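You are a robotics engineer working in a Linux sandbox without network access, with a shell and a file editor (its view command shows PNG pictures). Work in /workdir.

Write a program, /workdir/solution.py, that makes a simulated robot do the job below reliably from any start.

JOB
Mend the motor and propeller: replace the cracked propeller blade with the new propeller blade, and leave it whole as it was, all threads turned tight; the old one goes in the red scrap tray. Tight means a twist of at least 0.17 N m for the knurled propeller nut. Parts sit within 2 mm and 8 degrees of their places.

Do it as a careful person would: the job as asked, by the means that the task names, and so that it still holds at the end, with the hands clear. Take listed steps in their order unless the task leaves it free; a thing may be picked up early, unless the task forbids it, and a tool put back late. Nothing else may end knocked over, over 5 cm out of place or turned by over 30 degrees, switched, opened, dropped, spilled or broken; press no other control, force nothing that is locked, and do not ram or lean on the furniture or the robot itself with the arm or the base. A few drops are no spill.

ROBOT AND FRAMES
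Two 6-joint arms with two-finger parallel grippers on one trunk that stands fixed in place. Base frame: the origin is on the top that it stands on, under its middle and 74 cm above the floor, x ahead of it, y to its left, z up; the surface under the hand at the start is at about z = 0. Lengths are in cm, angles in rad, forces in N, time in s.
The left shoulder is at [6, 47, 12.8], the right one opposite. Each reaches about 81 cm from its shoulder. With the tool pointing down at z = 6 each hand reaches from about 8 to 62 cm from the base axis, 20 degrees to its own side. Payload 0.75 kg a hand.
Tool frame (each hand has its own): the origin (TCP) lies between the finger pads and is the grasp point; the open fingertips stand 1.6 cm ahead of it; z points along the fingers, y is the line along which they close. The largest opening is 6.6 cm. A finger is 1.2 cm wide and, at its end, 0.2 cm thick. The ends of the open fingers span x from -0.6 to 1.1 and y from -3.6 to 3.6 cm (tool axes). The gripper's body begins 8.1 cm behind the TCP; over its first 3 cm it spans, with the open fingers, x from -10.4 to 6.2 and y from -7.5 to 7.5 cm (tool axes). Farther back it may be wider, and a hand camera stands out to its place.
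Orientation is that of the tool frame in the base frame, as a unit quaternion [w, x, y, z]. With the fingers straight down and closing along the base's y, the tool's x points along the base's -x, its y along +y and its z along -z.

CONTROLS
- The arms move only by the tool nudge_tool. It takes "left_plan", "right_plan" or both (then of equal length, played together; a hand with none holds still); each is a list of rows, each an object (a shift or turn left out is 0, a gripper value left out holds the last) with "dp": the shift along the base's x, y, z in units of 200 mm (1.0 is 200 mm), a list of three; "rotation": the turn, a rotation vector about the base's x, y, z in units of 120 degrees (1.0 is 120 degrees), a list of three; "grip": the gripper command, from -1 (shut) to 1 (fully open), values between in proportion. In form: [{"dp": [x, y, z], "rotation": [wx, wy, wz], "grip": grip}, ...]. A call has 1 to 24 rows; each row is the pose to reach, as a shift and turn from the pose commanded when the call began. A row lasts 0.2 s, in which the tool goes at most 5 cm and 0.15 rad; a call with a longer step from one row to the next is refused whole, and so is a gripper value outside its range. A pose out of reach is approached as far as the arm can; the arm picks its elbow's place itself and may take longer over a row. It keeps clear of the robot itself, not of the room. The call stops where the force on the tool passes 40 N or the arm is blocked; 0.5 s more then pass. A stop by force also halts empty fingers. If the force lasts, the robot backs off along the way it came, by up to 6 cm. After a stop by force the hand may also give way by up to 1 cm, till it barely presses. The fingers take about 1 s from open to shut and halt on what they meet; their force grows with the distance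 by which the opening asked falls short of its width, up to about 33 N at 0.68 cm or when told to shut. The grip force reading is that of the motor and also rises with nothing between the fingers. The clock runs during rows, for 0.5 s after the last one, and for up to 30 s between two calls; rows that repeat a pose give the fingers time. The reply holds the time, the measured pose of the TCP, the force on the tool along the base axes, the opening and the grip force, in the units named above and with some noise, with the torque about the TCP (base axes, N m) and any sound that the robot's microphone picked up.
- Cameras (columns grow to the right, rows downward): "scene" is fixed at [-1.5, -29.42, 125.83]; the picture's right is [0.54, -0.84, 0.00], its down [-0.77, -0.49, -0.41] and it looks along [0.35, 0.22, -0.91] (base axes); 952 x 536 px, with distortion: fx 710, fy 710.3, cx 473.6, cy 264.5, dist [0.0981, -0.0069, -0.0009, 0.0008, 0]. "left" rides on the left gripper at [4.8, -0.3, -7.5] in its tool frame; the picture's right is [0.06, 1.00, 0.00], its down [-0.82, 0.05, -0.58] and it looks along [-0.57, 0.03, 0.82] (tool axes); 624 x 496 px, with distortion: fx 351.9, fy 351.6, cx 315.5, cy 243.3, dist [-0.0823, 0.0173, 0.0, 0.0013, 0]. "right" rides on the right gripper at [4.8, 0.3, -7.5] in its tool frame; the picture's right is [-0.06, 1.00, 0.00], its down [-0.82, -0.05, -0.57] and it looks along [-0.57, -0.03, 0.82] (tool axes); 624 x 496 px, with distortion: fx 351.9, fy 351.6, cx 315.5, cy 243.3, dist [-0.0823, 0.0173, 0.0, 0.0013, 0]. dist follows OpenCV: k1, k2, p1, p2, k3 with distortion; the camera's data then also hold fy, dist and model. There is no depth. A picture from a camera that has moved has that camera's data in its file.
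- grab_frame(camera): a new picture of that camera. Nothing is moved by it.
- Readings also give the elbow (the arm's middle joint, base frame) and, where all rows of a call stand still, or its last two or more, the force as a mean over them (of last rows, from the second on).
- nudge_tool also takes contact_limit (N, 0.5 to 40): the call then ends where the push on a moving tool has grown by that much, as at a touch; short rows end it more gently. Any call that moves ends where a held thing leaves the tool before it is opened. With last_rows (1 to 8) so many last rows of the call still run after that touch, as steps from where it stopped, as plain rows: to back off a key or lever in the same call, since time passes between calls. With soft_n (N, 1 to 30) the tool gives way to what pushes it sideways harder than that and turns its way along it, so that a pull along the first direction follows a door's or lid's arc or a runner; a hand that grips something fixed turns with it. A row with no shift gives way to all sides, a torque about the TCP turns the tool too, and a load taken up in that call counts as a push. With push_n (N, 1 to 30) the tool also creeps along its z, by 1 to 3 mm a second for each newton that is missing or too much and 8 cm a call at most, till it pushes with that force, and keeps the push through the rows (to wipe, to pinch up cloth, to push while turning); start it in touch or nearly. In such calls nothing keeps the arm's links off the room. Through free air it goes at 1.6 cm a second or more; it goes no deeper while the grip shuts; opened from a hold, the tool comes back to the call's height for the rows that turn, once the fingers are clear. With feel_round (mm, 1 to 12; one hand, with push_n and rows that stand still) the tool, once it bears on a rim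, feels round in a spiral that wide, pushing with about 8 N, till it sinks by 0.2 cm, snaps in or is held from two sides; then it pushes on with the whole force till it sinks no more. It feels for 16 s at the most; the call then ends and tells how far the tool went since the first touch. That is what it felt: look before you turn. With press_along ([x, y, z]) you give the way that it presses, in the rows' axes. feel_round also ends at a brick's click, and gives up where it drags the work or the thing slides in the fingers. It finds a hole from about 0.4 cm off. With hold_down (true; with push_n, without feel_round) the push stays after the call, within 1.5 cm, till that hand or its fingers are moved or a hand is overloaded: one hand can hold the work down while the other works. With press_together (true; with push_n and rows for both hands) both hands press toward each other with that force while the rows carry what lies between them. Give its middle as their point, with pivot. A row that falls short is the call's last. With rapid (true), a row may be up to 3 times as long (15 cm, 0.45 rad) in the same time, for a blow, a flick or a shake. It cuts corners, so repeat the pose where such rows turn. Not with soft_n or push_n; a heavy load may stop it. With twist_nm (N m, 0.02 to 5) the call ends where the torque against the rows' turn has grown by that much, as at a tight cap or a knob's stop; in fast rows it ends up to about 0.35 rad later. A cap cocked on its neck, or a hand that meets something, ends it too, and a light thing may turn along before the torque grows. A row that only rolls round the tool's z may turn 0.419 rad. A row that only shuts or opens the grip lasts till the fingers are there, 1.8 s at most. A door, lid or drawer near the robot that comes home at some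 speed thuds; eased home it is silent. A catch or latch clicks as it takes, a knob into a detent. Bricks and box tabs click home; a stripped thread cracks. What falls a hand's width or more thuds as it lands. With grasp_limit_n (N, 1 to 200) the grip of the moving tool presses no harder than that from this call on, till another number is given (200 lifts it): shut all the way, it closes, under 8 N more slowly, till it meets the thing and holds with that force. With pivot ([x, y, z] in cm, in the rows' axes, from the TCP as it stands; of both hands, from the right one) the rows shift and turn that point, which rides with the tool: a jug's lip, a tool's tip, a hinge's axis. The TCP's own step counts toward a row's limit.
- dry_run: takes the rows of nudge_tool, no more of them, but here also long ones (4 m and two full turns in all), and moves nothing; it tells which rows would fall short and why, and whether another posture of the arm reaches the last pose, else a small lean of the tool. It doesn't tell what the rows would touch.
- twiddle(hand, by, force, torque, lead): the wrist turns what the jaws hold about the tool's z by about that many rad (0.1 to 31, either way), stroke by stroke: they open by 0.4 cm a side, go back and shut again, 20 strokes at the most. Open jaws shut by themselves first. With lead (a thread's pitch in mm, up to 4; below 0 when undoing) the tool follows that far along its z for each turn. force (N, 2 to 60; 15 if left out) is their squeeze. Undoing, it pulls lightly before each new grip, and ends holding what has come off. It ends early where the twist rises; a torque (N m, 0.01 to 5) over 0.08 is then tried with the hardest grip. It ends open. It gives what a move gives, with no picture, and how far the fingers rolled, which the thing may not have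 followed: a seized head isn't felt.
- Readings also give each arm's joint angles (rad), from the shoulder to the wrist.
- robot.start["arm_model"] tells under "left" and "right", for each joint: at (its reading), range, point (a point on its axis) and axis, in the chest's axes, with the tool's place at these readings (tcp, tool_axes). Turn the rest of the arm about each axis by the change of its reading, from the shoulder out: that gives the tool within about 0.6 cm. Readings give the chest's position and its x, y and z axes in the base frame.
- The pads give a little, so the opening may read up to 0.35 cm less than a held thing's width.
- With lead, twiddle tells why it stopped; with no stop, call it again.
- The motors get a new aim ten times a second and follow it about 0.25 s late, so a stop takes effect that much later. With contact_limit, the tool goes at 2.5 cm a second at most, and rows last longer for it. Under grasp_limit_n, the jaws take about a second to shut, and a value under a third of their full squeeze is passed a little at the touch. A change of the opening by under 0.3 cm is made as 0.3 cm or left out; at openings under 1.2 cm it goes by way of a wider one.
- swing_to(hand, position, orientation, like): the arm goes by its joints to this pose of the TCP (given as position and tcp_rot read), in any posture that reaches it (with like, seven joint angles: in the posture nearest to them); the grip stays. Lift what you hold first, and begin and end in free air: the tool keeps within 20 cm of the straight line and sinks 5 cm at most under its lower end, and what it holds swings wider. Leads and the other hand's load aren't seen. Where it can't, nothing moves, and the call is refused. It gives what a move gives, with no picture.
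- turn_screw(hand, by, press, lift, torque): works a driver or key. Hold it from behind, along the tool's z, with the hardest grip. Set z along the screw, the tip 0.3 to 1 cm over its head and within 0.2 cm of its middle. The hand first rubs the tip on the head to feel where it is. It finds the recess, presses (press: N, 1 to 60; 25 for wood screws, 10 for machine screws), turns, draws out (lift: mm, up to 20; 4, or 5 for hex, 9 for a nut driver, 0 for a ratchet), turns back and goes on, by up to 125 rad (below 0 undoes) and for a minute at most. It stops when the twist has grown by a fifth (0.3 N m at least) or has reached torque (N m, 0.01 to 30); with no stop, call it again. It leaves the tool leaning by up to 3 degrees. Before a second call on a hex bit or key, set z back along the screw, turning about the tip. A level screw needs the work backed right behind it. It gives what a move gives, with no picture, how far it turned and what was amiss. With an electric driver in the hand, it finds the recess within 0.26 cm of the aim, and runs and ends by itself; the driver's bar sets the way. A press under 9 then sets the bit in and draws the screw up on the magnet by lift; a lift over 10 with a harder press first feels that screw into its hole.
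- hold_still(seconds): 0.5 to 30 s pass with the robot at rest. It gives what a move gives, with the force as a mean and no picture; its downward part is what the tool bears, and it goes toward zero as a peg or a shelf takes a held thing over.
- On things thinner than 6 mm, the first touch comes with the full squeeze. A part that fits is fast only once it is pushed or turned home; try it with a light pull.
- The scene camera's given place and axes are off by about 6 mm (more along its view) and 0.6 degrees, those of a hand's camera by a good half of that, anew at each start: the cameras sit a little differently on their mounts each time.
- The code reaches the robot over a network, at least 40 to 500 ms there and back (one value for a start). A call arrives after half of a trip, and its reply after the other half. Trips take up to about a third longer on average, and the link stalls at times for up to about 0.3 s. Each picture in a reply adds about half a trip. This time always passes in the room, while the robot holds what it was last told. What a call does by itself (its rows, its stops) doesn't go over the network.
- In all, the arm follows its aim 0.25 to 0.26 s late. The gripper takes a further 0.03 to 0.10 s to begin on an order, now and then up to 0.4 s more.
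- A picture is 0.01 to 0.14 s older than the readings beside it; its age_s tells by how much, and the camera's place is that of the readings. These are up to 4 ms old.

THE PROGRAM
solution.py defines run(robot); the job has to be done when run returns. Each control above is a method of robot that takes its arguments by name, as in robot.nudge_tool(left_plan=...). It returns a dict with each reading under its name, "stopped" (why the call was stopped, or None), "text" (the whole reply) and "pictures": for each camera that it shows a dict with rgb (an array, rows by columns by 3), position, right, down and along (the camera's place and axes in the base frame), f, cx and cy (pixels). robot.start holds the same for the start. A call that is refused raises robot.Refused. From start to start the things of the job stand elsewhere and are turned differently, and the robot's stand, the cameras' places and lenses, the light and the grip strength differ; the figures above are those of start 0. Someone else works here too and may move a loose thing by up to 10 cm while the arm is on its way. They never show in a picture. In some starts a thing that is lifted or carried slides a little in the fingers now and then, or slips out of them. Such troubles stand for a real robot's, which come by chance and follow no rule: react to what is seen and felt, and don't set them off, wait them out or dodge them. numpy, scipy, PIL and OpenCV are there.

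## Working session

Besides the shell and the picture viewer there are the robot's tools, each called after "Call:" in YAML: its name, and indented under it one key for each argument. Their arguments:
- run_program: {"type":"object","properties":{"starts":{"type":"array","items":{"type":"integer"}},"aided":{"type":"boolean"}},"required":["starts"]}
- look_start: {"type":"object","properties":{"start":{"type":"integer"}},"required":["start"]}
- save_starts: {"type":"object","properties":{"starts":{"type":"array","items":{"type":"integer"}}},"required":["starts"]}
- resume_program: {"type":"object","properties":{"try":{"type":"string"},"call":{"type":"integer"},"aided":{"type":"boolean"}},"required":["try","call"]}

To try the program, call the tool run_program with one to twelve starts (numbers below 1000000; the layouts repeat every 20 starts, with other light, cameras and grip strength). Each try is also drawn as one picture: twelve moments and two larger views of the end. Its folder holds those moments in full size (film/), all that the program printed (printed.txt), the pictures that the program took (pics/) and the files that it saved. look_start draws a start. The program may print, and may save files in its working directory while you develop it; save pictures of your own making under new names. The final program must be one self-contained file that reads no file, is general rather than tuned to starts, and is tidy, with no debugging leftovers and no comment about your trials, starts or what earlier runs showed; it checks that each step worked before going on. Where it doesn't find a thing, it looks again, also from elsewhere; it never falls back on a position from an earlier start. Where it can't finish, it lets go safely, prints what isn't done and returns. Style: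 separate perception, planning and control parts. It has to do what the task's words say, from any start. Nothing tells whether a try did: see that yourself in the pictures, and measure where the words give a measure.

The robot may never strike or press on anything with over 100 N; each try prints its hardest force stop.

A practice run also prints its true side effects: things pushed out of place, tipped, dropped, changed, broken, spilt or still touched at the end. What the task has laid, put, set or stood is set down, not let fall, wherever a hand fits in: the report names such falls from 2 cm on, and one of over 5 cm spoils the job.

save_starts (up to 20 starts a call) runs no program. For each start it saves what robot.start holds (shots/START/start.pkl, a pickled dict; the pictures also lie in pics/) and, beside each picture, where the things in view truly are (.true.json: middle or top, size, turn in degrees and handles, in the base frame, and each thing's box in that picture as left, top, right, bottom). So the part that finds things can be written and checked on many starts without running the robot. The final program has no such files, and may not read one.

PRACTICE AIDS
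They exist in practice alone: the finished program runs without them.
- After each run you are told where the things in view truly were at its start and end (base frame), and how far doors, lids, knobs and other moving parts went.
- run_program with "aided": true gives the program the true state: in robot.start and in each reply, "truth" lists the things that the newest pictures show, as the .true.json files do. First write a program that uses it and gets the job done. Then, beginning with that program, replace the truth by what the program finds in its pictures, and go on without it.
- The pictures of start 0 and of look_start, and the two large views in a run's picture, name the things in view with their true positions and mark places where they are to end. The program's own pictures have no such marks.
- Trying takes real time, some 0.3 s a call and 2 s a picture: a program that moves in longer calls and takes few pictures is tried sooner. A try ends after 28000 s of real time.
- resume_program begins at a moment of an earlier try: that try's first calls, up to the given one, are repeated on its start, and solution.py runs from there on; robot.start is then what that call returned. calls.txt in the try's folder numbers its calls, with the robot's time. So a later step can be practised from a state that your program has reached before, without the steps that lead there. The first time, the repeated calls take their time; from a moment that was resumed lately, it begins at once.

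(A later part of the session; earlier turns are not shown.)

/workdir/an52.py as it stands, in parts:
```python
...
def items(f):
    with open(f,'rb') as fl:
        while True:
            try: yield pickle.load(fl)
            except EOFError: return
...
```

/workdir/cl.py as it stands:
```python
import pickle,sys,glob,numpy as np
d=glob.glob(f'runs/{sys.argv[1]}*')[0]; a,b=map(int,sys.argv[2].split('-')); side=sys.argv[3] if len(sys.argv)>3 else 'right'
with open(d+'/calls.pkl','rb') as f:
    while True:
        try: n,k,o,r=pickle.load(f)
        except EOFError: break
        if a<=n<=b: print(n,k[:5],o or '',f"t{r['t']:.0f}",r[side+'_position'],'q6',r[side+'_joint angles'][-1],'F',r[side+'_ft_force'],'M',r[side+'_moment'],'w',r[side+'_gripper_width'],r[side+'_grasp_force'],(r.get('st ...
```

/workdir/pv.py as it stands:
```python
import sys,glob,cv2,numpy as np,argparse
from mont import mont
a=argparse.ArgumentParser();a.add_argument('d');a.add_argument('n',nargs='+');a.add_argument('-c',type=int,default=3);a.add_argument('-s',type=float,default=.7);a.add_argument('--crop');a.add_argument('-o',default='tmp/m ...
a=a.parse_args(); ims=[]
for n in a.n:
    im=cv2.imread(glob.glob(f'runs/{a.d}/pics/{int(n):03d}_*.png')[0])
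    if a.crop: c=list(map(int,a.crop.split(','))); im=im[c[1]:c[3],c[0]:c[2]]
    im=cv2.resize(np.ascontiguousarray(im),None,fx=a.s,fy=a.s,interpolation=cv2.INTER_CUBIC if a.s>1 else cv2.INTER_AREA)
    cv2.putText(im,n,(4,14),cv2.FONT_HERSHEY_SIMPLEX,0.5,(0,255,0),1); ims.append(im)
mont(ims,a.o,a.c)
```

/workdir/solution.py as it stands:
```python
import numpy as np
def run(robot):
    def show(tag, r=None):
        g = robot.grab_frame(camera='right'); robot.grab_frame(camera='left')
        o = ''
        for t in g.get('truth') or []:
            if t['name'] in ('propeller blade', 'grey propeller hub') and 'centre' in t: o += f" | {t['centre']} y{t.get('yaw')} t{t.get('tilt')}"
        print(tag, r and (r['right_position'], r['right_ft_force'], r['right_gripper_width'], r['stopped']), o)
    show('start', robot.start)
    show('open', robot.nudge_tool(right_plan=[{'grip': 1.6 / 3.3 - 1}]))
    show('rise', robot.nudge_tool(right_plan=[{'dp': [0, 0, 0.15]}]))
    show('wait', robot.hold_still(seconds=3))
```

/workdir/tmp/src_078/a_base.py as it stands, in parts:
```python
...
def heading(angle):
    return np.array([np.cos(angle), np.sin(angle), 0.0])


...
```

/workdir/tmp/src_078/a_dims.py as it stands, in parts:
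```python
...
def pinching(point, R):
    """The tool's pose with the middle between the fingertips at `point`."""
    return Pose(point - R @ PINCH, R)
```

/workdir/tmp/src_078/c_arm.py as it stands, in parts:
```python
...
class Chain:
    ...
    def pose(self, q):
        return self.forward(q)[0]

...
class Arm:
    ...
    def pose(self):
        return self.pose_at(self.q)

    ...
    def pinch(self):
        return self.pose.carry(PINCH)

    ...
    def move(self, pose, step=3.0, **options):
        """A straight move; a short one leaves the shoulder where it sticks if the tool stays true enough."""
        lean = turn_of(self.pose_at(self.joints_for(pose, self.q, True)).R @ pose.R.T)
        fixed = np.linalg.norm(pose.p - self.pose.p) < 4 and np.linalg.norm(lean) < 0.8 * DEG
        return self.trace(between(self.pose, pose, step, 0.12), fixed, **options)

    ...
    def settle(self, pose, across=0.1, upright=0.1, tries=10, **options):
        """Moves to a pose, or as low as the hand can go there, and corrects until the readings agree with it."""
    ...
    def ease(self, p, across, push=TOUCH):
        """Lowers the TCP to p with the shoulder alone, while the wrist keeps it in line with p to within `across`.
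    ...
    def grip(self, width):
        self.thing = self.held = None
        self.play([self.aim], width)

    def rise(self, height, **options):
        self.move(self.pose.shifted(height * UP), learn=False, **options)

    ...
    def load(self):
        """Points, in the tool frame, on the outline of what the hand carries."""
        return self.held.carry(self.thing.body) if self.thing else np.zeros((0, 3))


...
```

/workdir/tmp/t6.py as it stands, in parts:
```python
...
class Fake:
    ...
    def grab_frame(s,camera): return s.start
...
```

Call:
resume_program:
  try: "078_start204"
  call: 353
  aided: true

```text
start 204: the program ran to its end; ended at 472 s after 11 calls; force stops 0; side effects: motor bell is still touched; prop blade is still touched; prop blade is still touched; picture: runs/079_start204/film.png
truly, at the start (base frame, cm): black cross mount middle [33.0, -1.5, 4.8], turned -90.0 degrees; red motor bell middle [33.0, -1.5, 8.8], turned -90.0 degrees; silver drive collar middle [33.0, -1.5, 8.2], turned -90.0 degrees; grey propeller hub middle [33.0, -1.5, 9.2], turned -180.0 degrees; propeller blade middle [41.5, 16.4, 1.5], turned -90.0 degrees; propeller blade middle [36.1, -6.8, 9.3], turned -60.0 degrees; propeller blade middle [36.1, 3.8, 9.3], turned 60.0 degrees; blue hub plate middle [33.0, -1.5, 10.1], turned -90.0 degrees; white spinner back plate middle [33.0, -1.5, 10.9], turned -90.0 degrees; orange spinner middle [33.0, -1.5, 13.3], turned -90.0 degrees; cracked propeller blade middle [26.9, -1.5, 9.3], turned 180.0 degrees; red scrap tray top [35.5, -15.7, 1.6], turned 18.0 degrees; red scrap tray middle [35.5, -15.7, 2.3], turned -162.0 degrees; motor stand middle [33.0, -1.5, 3.0], turned -90.0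 degrees; motor building board middle [37.0, -1.5, 0.6], turned -90.0 degrees; motor leaflet middle [66.0, -5.2, 13.3], turned -90.0 degrees
truly, at the end (base frame, cm): black cross mount middle [32.9, -1.4, 4.8], turned -90.0 degrees; red motor bell middle [32.9, -1.2, 8.8], turned 38.0 degrees; silver drive collar middle [32.9, -1.2, 8.2], turned 39.0 degrees; grey propeller hub middle [32.9, -1.3, 9.2], turned -51.0 degrees; propeller blade middle [36.6, -6.1, 9.1], turned -53.0 degrees; propeller blade middle [35.0, 4.5, 9.1], turned 71.0 degrees; propeller blade middle [26.8, -2.0, 9.1], turned -173.0 degrees; blue hub plate middle [23.4, -10.9, 1.6], turned 38.0 degrees; white spinner back plate middle [37.8, -25.4, 1.7], turned 38.0 degrees; brass washer middle [31.1, -27.1, 1.5], turned 39.0 degrees; knurled propeller nut middle [23.5, -18.9, 1.8], turned 102.0 degrees; orange spinner middle [23.8, -25.7, 3.7], turned 34.0 degrees; cracked propeller blade middle [34.8, -16.1, 1.9], turned 14.0 degrees; red scrap tray top [35.4, -15.2, 1.6], turned 17.0 degrees; motor stand middle [33.0, -1.4, 3.0], turned -90.0 degrees; motor building board middle [37.0, -1.4, 0.6], turned -90.0 degrees
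start ([34.48, -3.35, 11.84], [-2.9, -3.9, 1.2], 1.01, None)  | [32.9, -1.3, 9.2] y-51.0 t1 | [36.7, -6.1, 10.1] y-52.0 t1 | [34.9, 4.5, 9.1] y71.0 t4 | [26.8, -2.1, 9.1] y-173.0 t4
open ([34.51, -3.38, 11.77], [-2.3, -2.5, -1.8], 1.61, None)  | [32.9, -1.3, 9.2] y-51.0 t1 | [36.7, -6.1, 9.1] y-52.0 t5 | [35.0, 4.5, 9.1] y71.0 t4 | [26.8, -2.0, 9.1] y-174.0 t4
rise ([34.33, -3.47, 13.96], [-5.4, -6.6, -2.7], 1.61, None)  | [32.9, -1.3, 9.2] y-51.0 t1 | [36.7, -6.1, 9.1] y-52.0 t5 | [35.0, 4.5, 9.1] y71.0 t4 | [26.8, -2.0, 9.1] y-173.0 t4
wait ([34.38, -3.41, 14.12], [-3.0, -5.2, -3.4], 1.61, None)  | [32.9, -1.3, 9.2] y-51.0 t1 | [36.6, -6.1, 9.1] y-53.0 t5 | [35.0, 4.5, 9.1] y71.0 t4 | [26.8, -2.0, 9.1] y-173.0 t4
```

```bash
cd /workdir; ls runs/078_start204/film runs/079_start204/pics; for d in runs/07[347]_start*; do echo -n "$(basename $d) "; sed -n '/^\[11\]/,/^\[13\]/p' $d/log.txt | grep "   T " | python3 -c "
import sys,re
o=''
for l in sys.stdin:
    o+=' hub '+' '.join(re.findall(r'hub \[.*?\] y(\S+) ',l))+' t:'+','.join(re.findall(r'\| blade \[[^\]]* (?:8|9)\.\d? *\] y\S+ t(\d+)',l))
print(o)"; done 2>&1 | grep hub; python3 cl.py 077_start194 355-375;  python3 cl.py 077_start195 373-376 left
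```

```text
runs/078_start204/film:
00_0s.png
01_26s.png
02_55s.png
03_82s.png
04_107s.png
05_137s.png
06_187s.png
07_232s.png
08_289s.png
09_360s.png
10_468s.png
11_572s.png

runs/079_start204/pics:
397_right.json
397_right.png
398_left.json
398_left.png
401_right.json
401_right.png
402_left.json
402_left.png
404_right.json
404_right.png
405_left.json
405_left.png
407_right.json
407_right.png
408_left.json
408_left.png
073_start153  hub -59 t:3,4 hub -57 t:5,3,3
073_start154  hub -65 t:1,1 hub -63 t:4,1,1
073_start155  hub -59 t:4,4 hub -54 t:4,4,4
073_start156  hub -64 t:4,3 hub -63 t:5,3,3
073_start157  hub -57 t:4,4 hub -57 t:5,2,2
073_start158  hub -60 t:1,1 hub -60 t:4,1,1
073_start159  hub -64 t:4,4 hub -64 t:4,3,3
073_start160  hub -60 t:3,3 hub -55 t:4,2,2
073_start161  hub -62 t:2,2 hub -62 t:4,2,2
073_start162  hub -69 t:4,4 hub -70 t:4,4,4
073_start163  hub -64 t:3,3 hub -62 t:4,2,2
074_start164  hub -60 t:1,1 hub -60 t:4,1,1
074_start165  hub -57 t:2,2 hub -57 t:4,1,1
074_start167  hub -54 t:2,3 hub -51 t:4,2,2
074_start168  hub -57 t:1,1 hub -56 t:5,1,1
074_start169  hub -56 t:4,4 hub -54 t:4,3,3
074_start170  hub -60 t:1,1 hub  t:2,2 hub -59 t:3,2,2
074_start171  hub -66 t:0,0 hub -65 t:5,0,0
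074_start172  hub -58 t:4,4 hub -59 t:3,3,3
074_start173  hub -64 t:0,0 hub -62 t:5,0,0
074_start174  hub -55 t:2,3 hub -56 t:4,2,2
074_start175  hub -56 t:4,3 hub -58 t:4,3,3
077_start188  hub -49 t:1,1 hub -43 t:4,1,1
077_start189  hub -58 t:0,1 hub -56 t:5,0,1
077_start190  hub -62 t:1,1 hub -62 t:4,1,0
077_start191  hub -64 t:1,1 hub -64 t:4,1,0
077_start192  hub -56 t:3,3 hub -54 t:4,2,2
077_start193  hub -60 t:1,1 hub -59 t:3,1,1
077_start194  hub -54 t:1,1 hub -53 t:3,1,1
077_start195  hub -59 t:4,4 hub -55 t:3,3
077_start196  hub -61 t:1,1 hub -60 t:3,1,1
077_start197  hub -54 t:3,4 hub -51 t:4,4,4
077_start198  hub -59 t:0,0 hub -57 t:4,0,0
077_start199  hub -61 t:1,1 hub -61 t:5,1,1
355 nudge  t474 [33.91, -2.54, 11.72] q6 1.84 F [-0.8, -2.9, 2.0] M [-0.09, 0.12, 0.04] w 0.0 24.7 
356 nudge  t475 [33.94, -2.53, 11.66] q6 1.84 F [-3.1, -3.5, 1.4] M [-0.01, 0.07, 0.0] w 0.0 24.9 
357 nudge  t476 [33.91, -2.49, 11.56] q6 1.84 F [-6.4, -6.1, 2.7] M [0.12, -0.11, -0.02] w 0.0 24.9 
358 nudge  t477 [33.92, -2.48, 11.55] q6 1.838 F [-1.6, -1.0, 8.6] M [-0.19, 0.13, 0.03] w 0.0 24.9 
359 nudge  t478 [33.88, -2.52, 15.35] q6 1.862 F [-0.5, -0.3, -3.1] M [0.09, -0.06, -0.02] w 0.0 24.8 
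360 nudge  t479 [33.88, -2.55, 15.54] q6 1.869 F [-0.4, -0.1, -4.2] M [0.13, -0.03, -0.05] w 2.8 0.1 
362 nudge  t483 [24.79, -22.82, 21.22] q6 0.37 F [2.8, 4.8, 2.0] M [-0.06, 0.13, -0.07] w 6.59 0.0 
363 nudge  t485 [24.77, -22.91, 21.2] q6 0.368 F [3.6, 5.1, 2.2] M [-0.06, 0.13, 0.0] w 6.59 0.2 
364 nudge  t486 [24.76, -22.92, 21.2] q6 0.368 F [4.2, 5.4, 2.2] M [-0.07, 0.14, -0.01] w 6.59 0.1 
365 nudge  t487 [24.75, -22.93, 21.2] q6 0.368 F [3.0, 3.8, 2.1] M [-0.03, 0.12, -0.03] w 6.59 0.1 
366 nudge  t488 [24.75, -22.94, 21.19] q6 0.368 F [2.9, 3.1, 1.6] M [-0.06, 0.11, -0.03] w 6.59 0.1 
367 nudge  t489 [24.75, -22.95, 21.19] q6 0.368 F [1.6, 3.9, 0.0] M [-0.07, 0.08, -0.03] w 6.59 0.0 
368 nudge  t490 [24.74, -22.96, 21.2] q6 0.368 F [2.5, 3.2, 1.1] M [-0.04, 0.1, -0.04] w 6.59 0.0 
369 nudge  t494 [24.72, -22.98, 21.2] q6 0.368 F [2.5, 2.4, 0.5] M [-0.06, 0.03, -0.03] w 6.59 0.1 
370 nudge  t496 [24.72, -22.99, 21.21] q6 0.368 F [2.3, 2.6, 0.0] M [-0.01, 0.09, -0.02] w 6.59 0.1 
371 nudge  t499 [24.71, -23.0, 21.23] q6 0.368 F [1.9, 2.7, 0.3] M [-0.02, 0.06, -0.03] w 6.59 0.1 
372 nudge  t503 [23.72, -13.89, 6.88] q6 1.813 F [0.7, 0.6, 3.3] M [-0.14, 0.05, 0.1] w 6.3 0.0 
373 nudge  t504 [23.64, -13.87, 5.72] q6 1.813 F [0.3, 0.0, 3.0] M [-0.12, 0.06, 0.1] w 6.3 0.0 
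375 nudge  t505 [23.69, -14.05, 3.86] q6 1.791 F [0.8, 0.2, 3.8] M [-0.11, 0.08, 0.06] w 6.3 0.0 
373 nudge  t593 [32.07, -0.35, 11.4] q6 -0.119 F [0.2, -3.3, 13.1] M [-0.16, -0.1, -0.04] w 0.66 32.9 
374 nudge  t594 [32.08, -0.35, 11.4] q6 -0.119 F [0.7, -3.0, 12.1] M [-0.33, -0.13, 0.0] w 0.66 33.0 
375 nudge  t596 [32.07, -0.35, 11.4] q6 -0.12 F [1.7, -0.9, 12.5] M [-0.3, -0.19, 0.02] w 0.66 32.7 
376 nudge  t597 [32.07, -0.35, 11.4] q6 -0.12 F [0.8, -1.2, 12.1] M [-0.36, -0.16, -0.03] w 0.66 32.6 
```

```bash
cd /workdir; python3 - <<'E'
import cv2,numpy as np
from mont import mont
a=cv2.imread('runs/078_start204/film/10_468s.png'); print(a.shape); cv2.imwrite('tmp/m2.png',a)
E
python3 pv.py 079_start204 397 401 404 398 402 405 -c 3 -s 2.0 --crop 190,40,440,300
```

```text
(400, 640, 3)
```

View /workdir/tmp/m2.png

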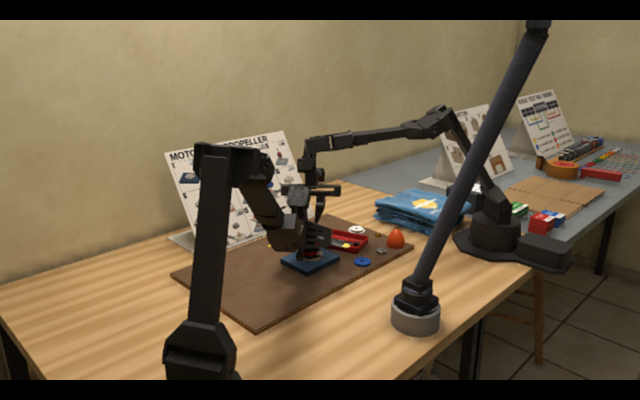

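View /workdir/tmp/m.png

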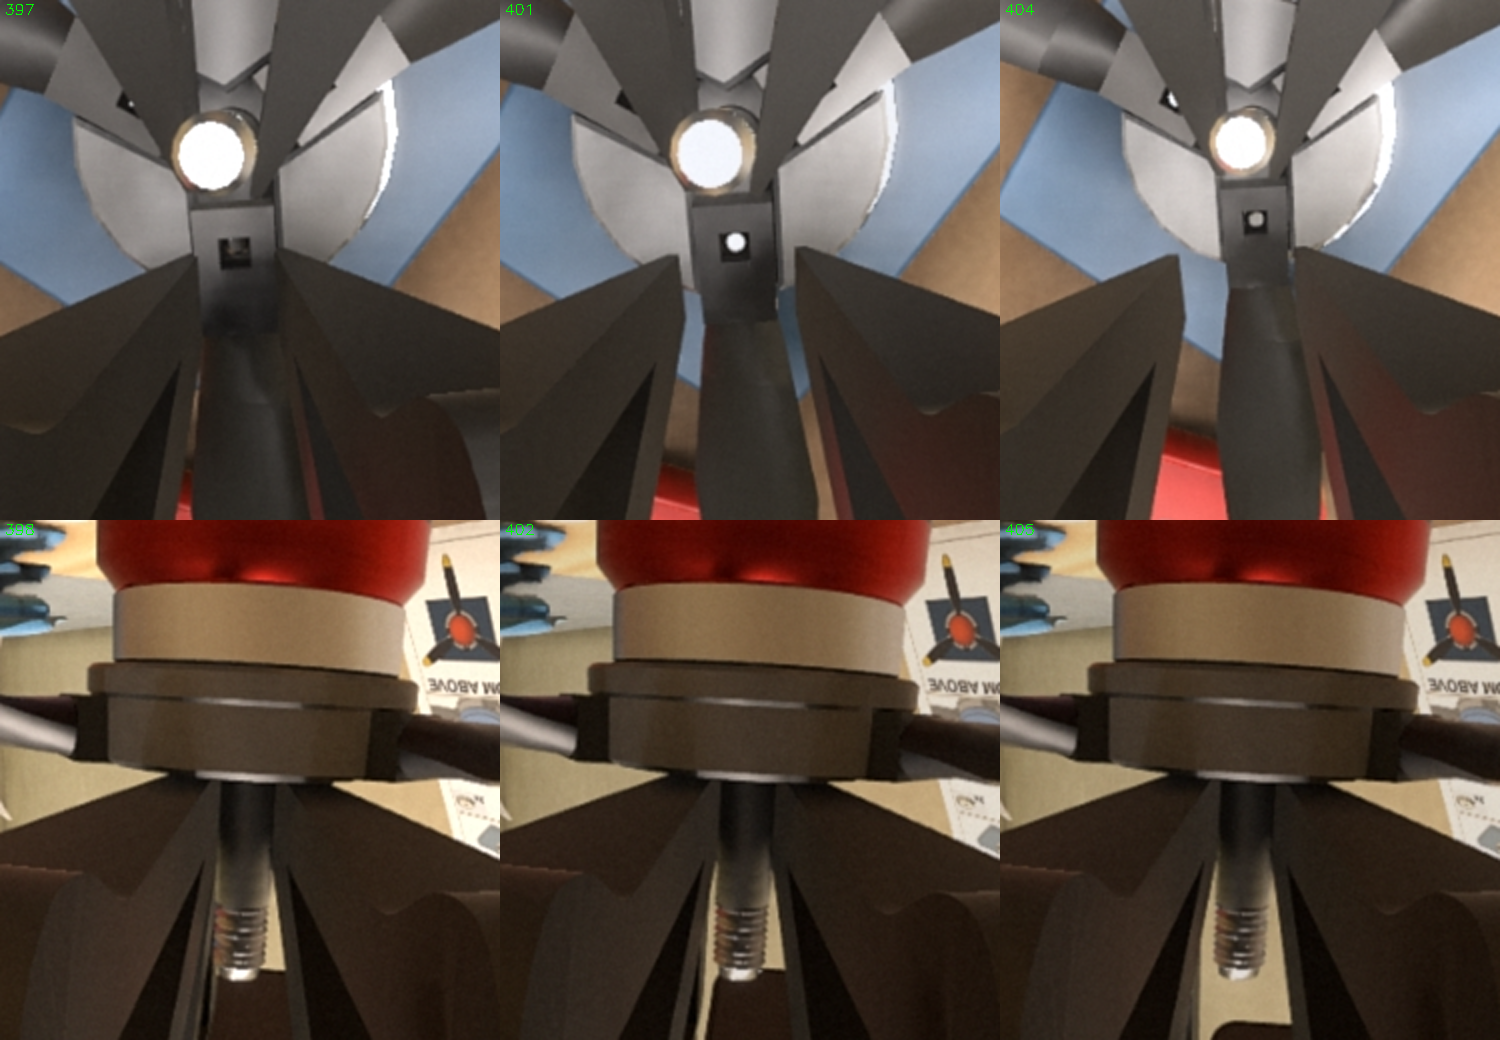

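Call:
save_starts:
  starts: [204]

```text
shots/204: start.pkl, pics/000_scene.true.json, pics/000_right.true.json, pics/000_left.true.json
```

```bash
cd /workdir; cat > raw.sh <<'E'
#!/bin/bash
( cat src/[a-z]*.py; python3 - <<'P'
import pickle,numpy as np
s=pickle.load(open('shots/204/start.pkl','rb'))
def c(o): return {k:c(v) for k,v in o.items()} if isinstance(o,dict) else np.array(o).tolist()
print('MODEL=',c({k:s[k] for k in('arm_model','chest position')}))
P
cat $1 ) > solution.py; python3 -c "import solution"
E
chmod +x raw.sh; cat > x1.py <<'E'
np.set_printoptions(suppress=True,precision=2)
def setup(robot):
    robot.start.update(MODEL)
    h,l=Arm(robot,'right'),Arm(robot,'left'); h.other,l.other=l,h
    h.aim=h.chain.pose(h.q+h.sag(h.q)+[0,0.012,0,0,0,0])
    def show(tag):
        g=robot.grab_frame(camera='right'); o=''
        for t in g.get('truth') or []:
            if t['name'] in ('propeller blade','grey propeller hub') and 'centre' in t and t['centre'][0]>32 and t['centre'][1]<2: o+=f" | {t['centre']} y{t.get('yaw')} t{t.get('tilt')}"
        print(tag,o)
    return h,show
def run(robot):
    h,show=setup(robot); yaw=-52*DEG
    pin=h.pinch-0.55*heading(yaw)-0.08*UP; R=h.pose.R
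    h.grip(1.6); h.rise(1.5); show('released')
    for out,side in ((0,0),(0,0.3),(0,-0.3),(0.35,0),(-0.25,0),(0,0.5),(0,-0.5),(0.6,0)):
        over=lambda up: pinching(pin+out*heading(yaw)+side*heading(yaw+np.pi/2)+up*UP,R)
        h.move(over(2.5)); h.grip(0); h.settle(over(1.1),across=0.12,upright=0.2)
        h.ease(over(-0.25).p,0.12,5); z=h.pinch[2]-pin[2]; p=h.push
        h.rise(4); h.grip(2.8); show(f'{out} {side} z{z:.2f} p{p:.1f}')
E
./raw.sh x1.py
```

```text
(no output)
```

Call:
resume_program:
  try: "078_start204"
  call: 353
  aided: true

```text
start 204: the program ran to its end; ended at 569 s after 109 calls; force stops 0; side effects: motor bell is still touched; prop blade is still touched; prop blade is still touched; picture: runs/081_start204/film.png
truly, at the start (base frame, cm): black cross mount middle [33.0, -1.5, 4.8], turned -90.0 degrees; red motor bell middle [33.0, -1.5, 8.8], turned -90.0 degrees; silver drive collar middle [33.0, -1.5, 8.2], turned -90.0 degrees; grey propeller hub middle [33.0, -1.5, 9.2], turned -180.0 degrees; propeller blade middle [41.5, 16.4, 1.5], turned -90.0 degrees; propeller blade middle [36.1, -6.8, 9.3], turned -60.0 degrees; propeller blade middle [36.1, 3.8, 9.3], turned 60.0 degrees; blue hub plate middle [33.0, -1.5, 10.1], turned -90.0 degrees; white spinner back plate middle [33.0, -1.5, 10.9], turned -90.0 degrees; orange spinner middle [33.0, -1.5, 13.3], turned -90.0 degrees; cracked propeller blade middle [26.9, -1.5, 9.3], turned 180.0 degrees; red scrap tray top [35.5, -15.7, 1.6], turned 18.0 degrees; red scrap tray middle [35.5, -15.7, 2.3], turned -162.0 degrees; motor stand middle [33.0, -1.5, 3.0], turned -90.0 degrees; motor building board middle [37.0, -1.5, 0.6], turned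 -90.0 degrees; motor leaflet middle [66.0, -5.2, 13.3], turned -90.0 degrees
truly, at the end (base frame, cm): black cross mount middle [32.9, -1.3, 4.8], turned -90.0 degrees; red motor bell middle [32.9, -1.2, 8.8], turned 38.0 degrees; silver drive collar middle [32.9, -1.2, 8.2], turned 39.0 degrees; grey propeller hub middle [32.9, -1.2, 9.2], turned -58.0 degrees; propeller blade middle [36.2, -6.3, 9.1], turned -56.0 degrees; propeller blade middle [35.6, 4.3, 9.2], turned 64.0 degrees; propeller blade middle [26.8, -1.4, 9.2], turned -178.0 degrees; blue hub plate middle [23.4, -10.9, 1.6], turned 38.0 degrees; white spinner back plate middle [37.8, -25.4, 1.7], turned 38.0 degrees; brass washer middle [31.1, -27.1, 1.5], turned 39.0 degrees; knurled propeller nut middle [23.5, -18.9, 1.8], turned 102.0 degrees; orange spinner middle [23.8, -25.7, 3.7], turned 34.0 degrees; cracked propeller blade middle [34.8, -16.1, 1.9], turned 14.0 degrees; red scrap tray top [35.4, -15.2, 1.6], turned 17.0 degrees; motor stand middle [32.9, -1.4, 3.0], turned -90.0 degrees; motor building board middle [37.0, -1.4, 0.6], turned -90.0 degrees
released  | [32.9, -1.3, 9.2] y-51.0 t1 | [36.7, -6.1, 9.1] y-52.0 t5
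0 0 z-0.13 p6.5  | [32.9, -1.3, 9.2] y-53.0 t1 | [36.5, -6.2, 9.2] y-54.0 t4
0 0.3 z-0.15 p6.1  | [32.9, -1.3, 9.2] y-54.0 t1 | [36.3, -6.3, 9.2] y-56.0 t4
0 -0.3 z-0.16 p6.5  | [32.8, -1.3, 9.2] y-55.0 t1 | [36.3, -6.3, 9.2] y-56.0 t4
0.35 0 z-0.22 p6.6  | [32.9, -1.2, 9.2] y-56.0 t1 | [36.1, -6.4, 9.2] y-58.0 t4
-0.25 0 z0.04 p6.9  | [32.9, -1.2, 9.2] y-56.0 t1 | [36.1, -6.4, 9.2] y-58.0 t4
0 0.5 z-0.14 p5.4  | [32.9, -1.2, 9.2] y-56.0 t1 | [36.2, -6.4, 9.2] y-58.0 t4
0 -0.5 z-0.17 p6.9  | [32.9, -1.2, 9.2] y-56.0 t1 | [36.2, -6.4, 9.2] y-58.0 t4
0.6 0 z-0.25 p5.7  | [32.9, -1.2, 9.2] y-58.0 t1 | [36.2, -6.3, 9.1] y-56.0 t6
```

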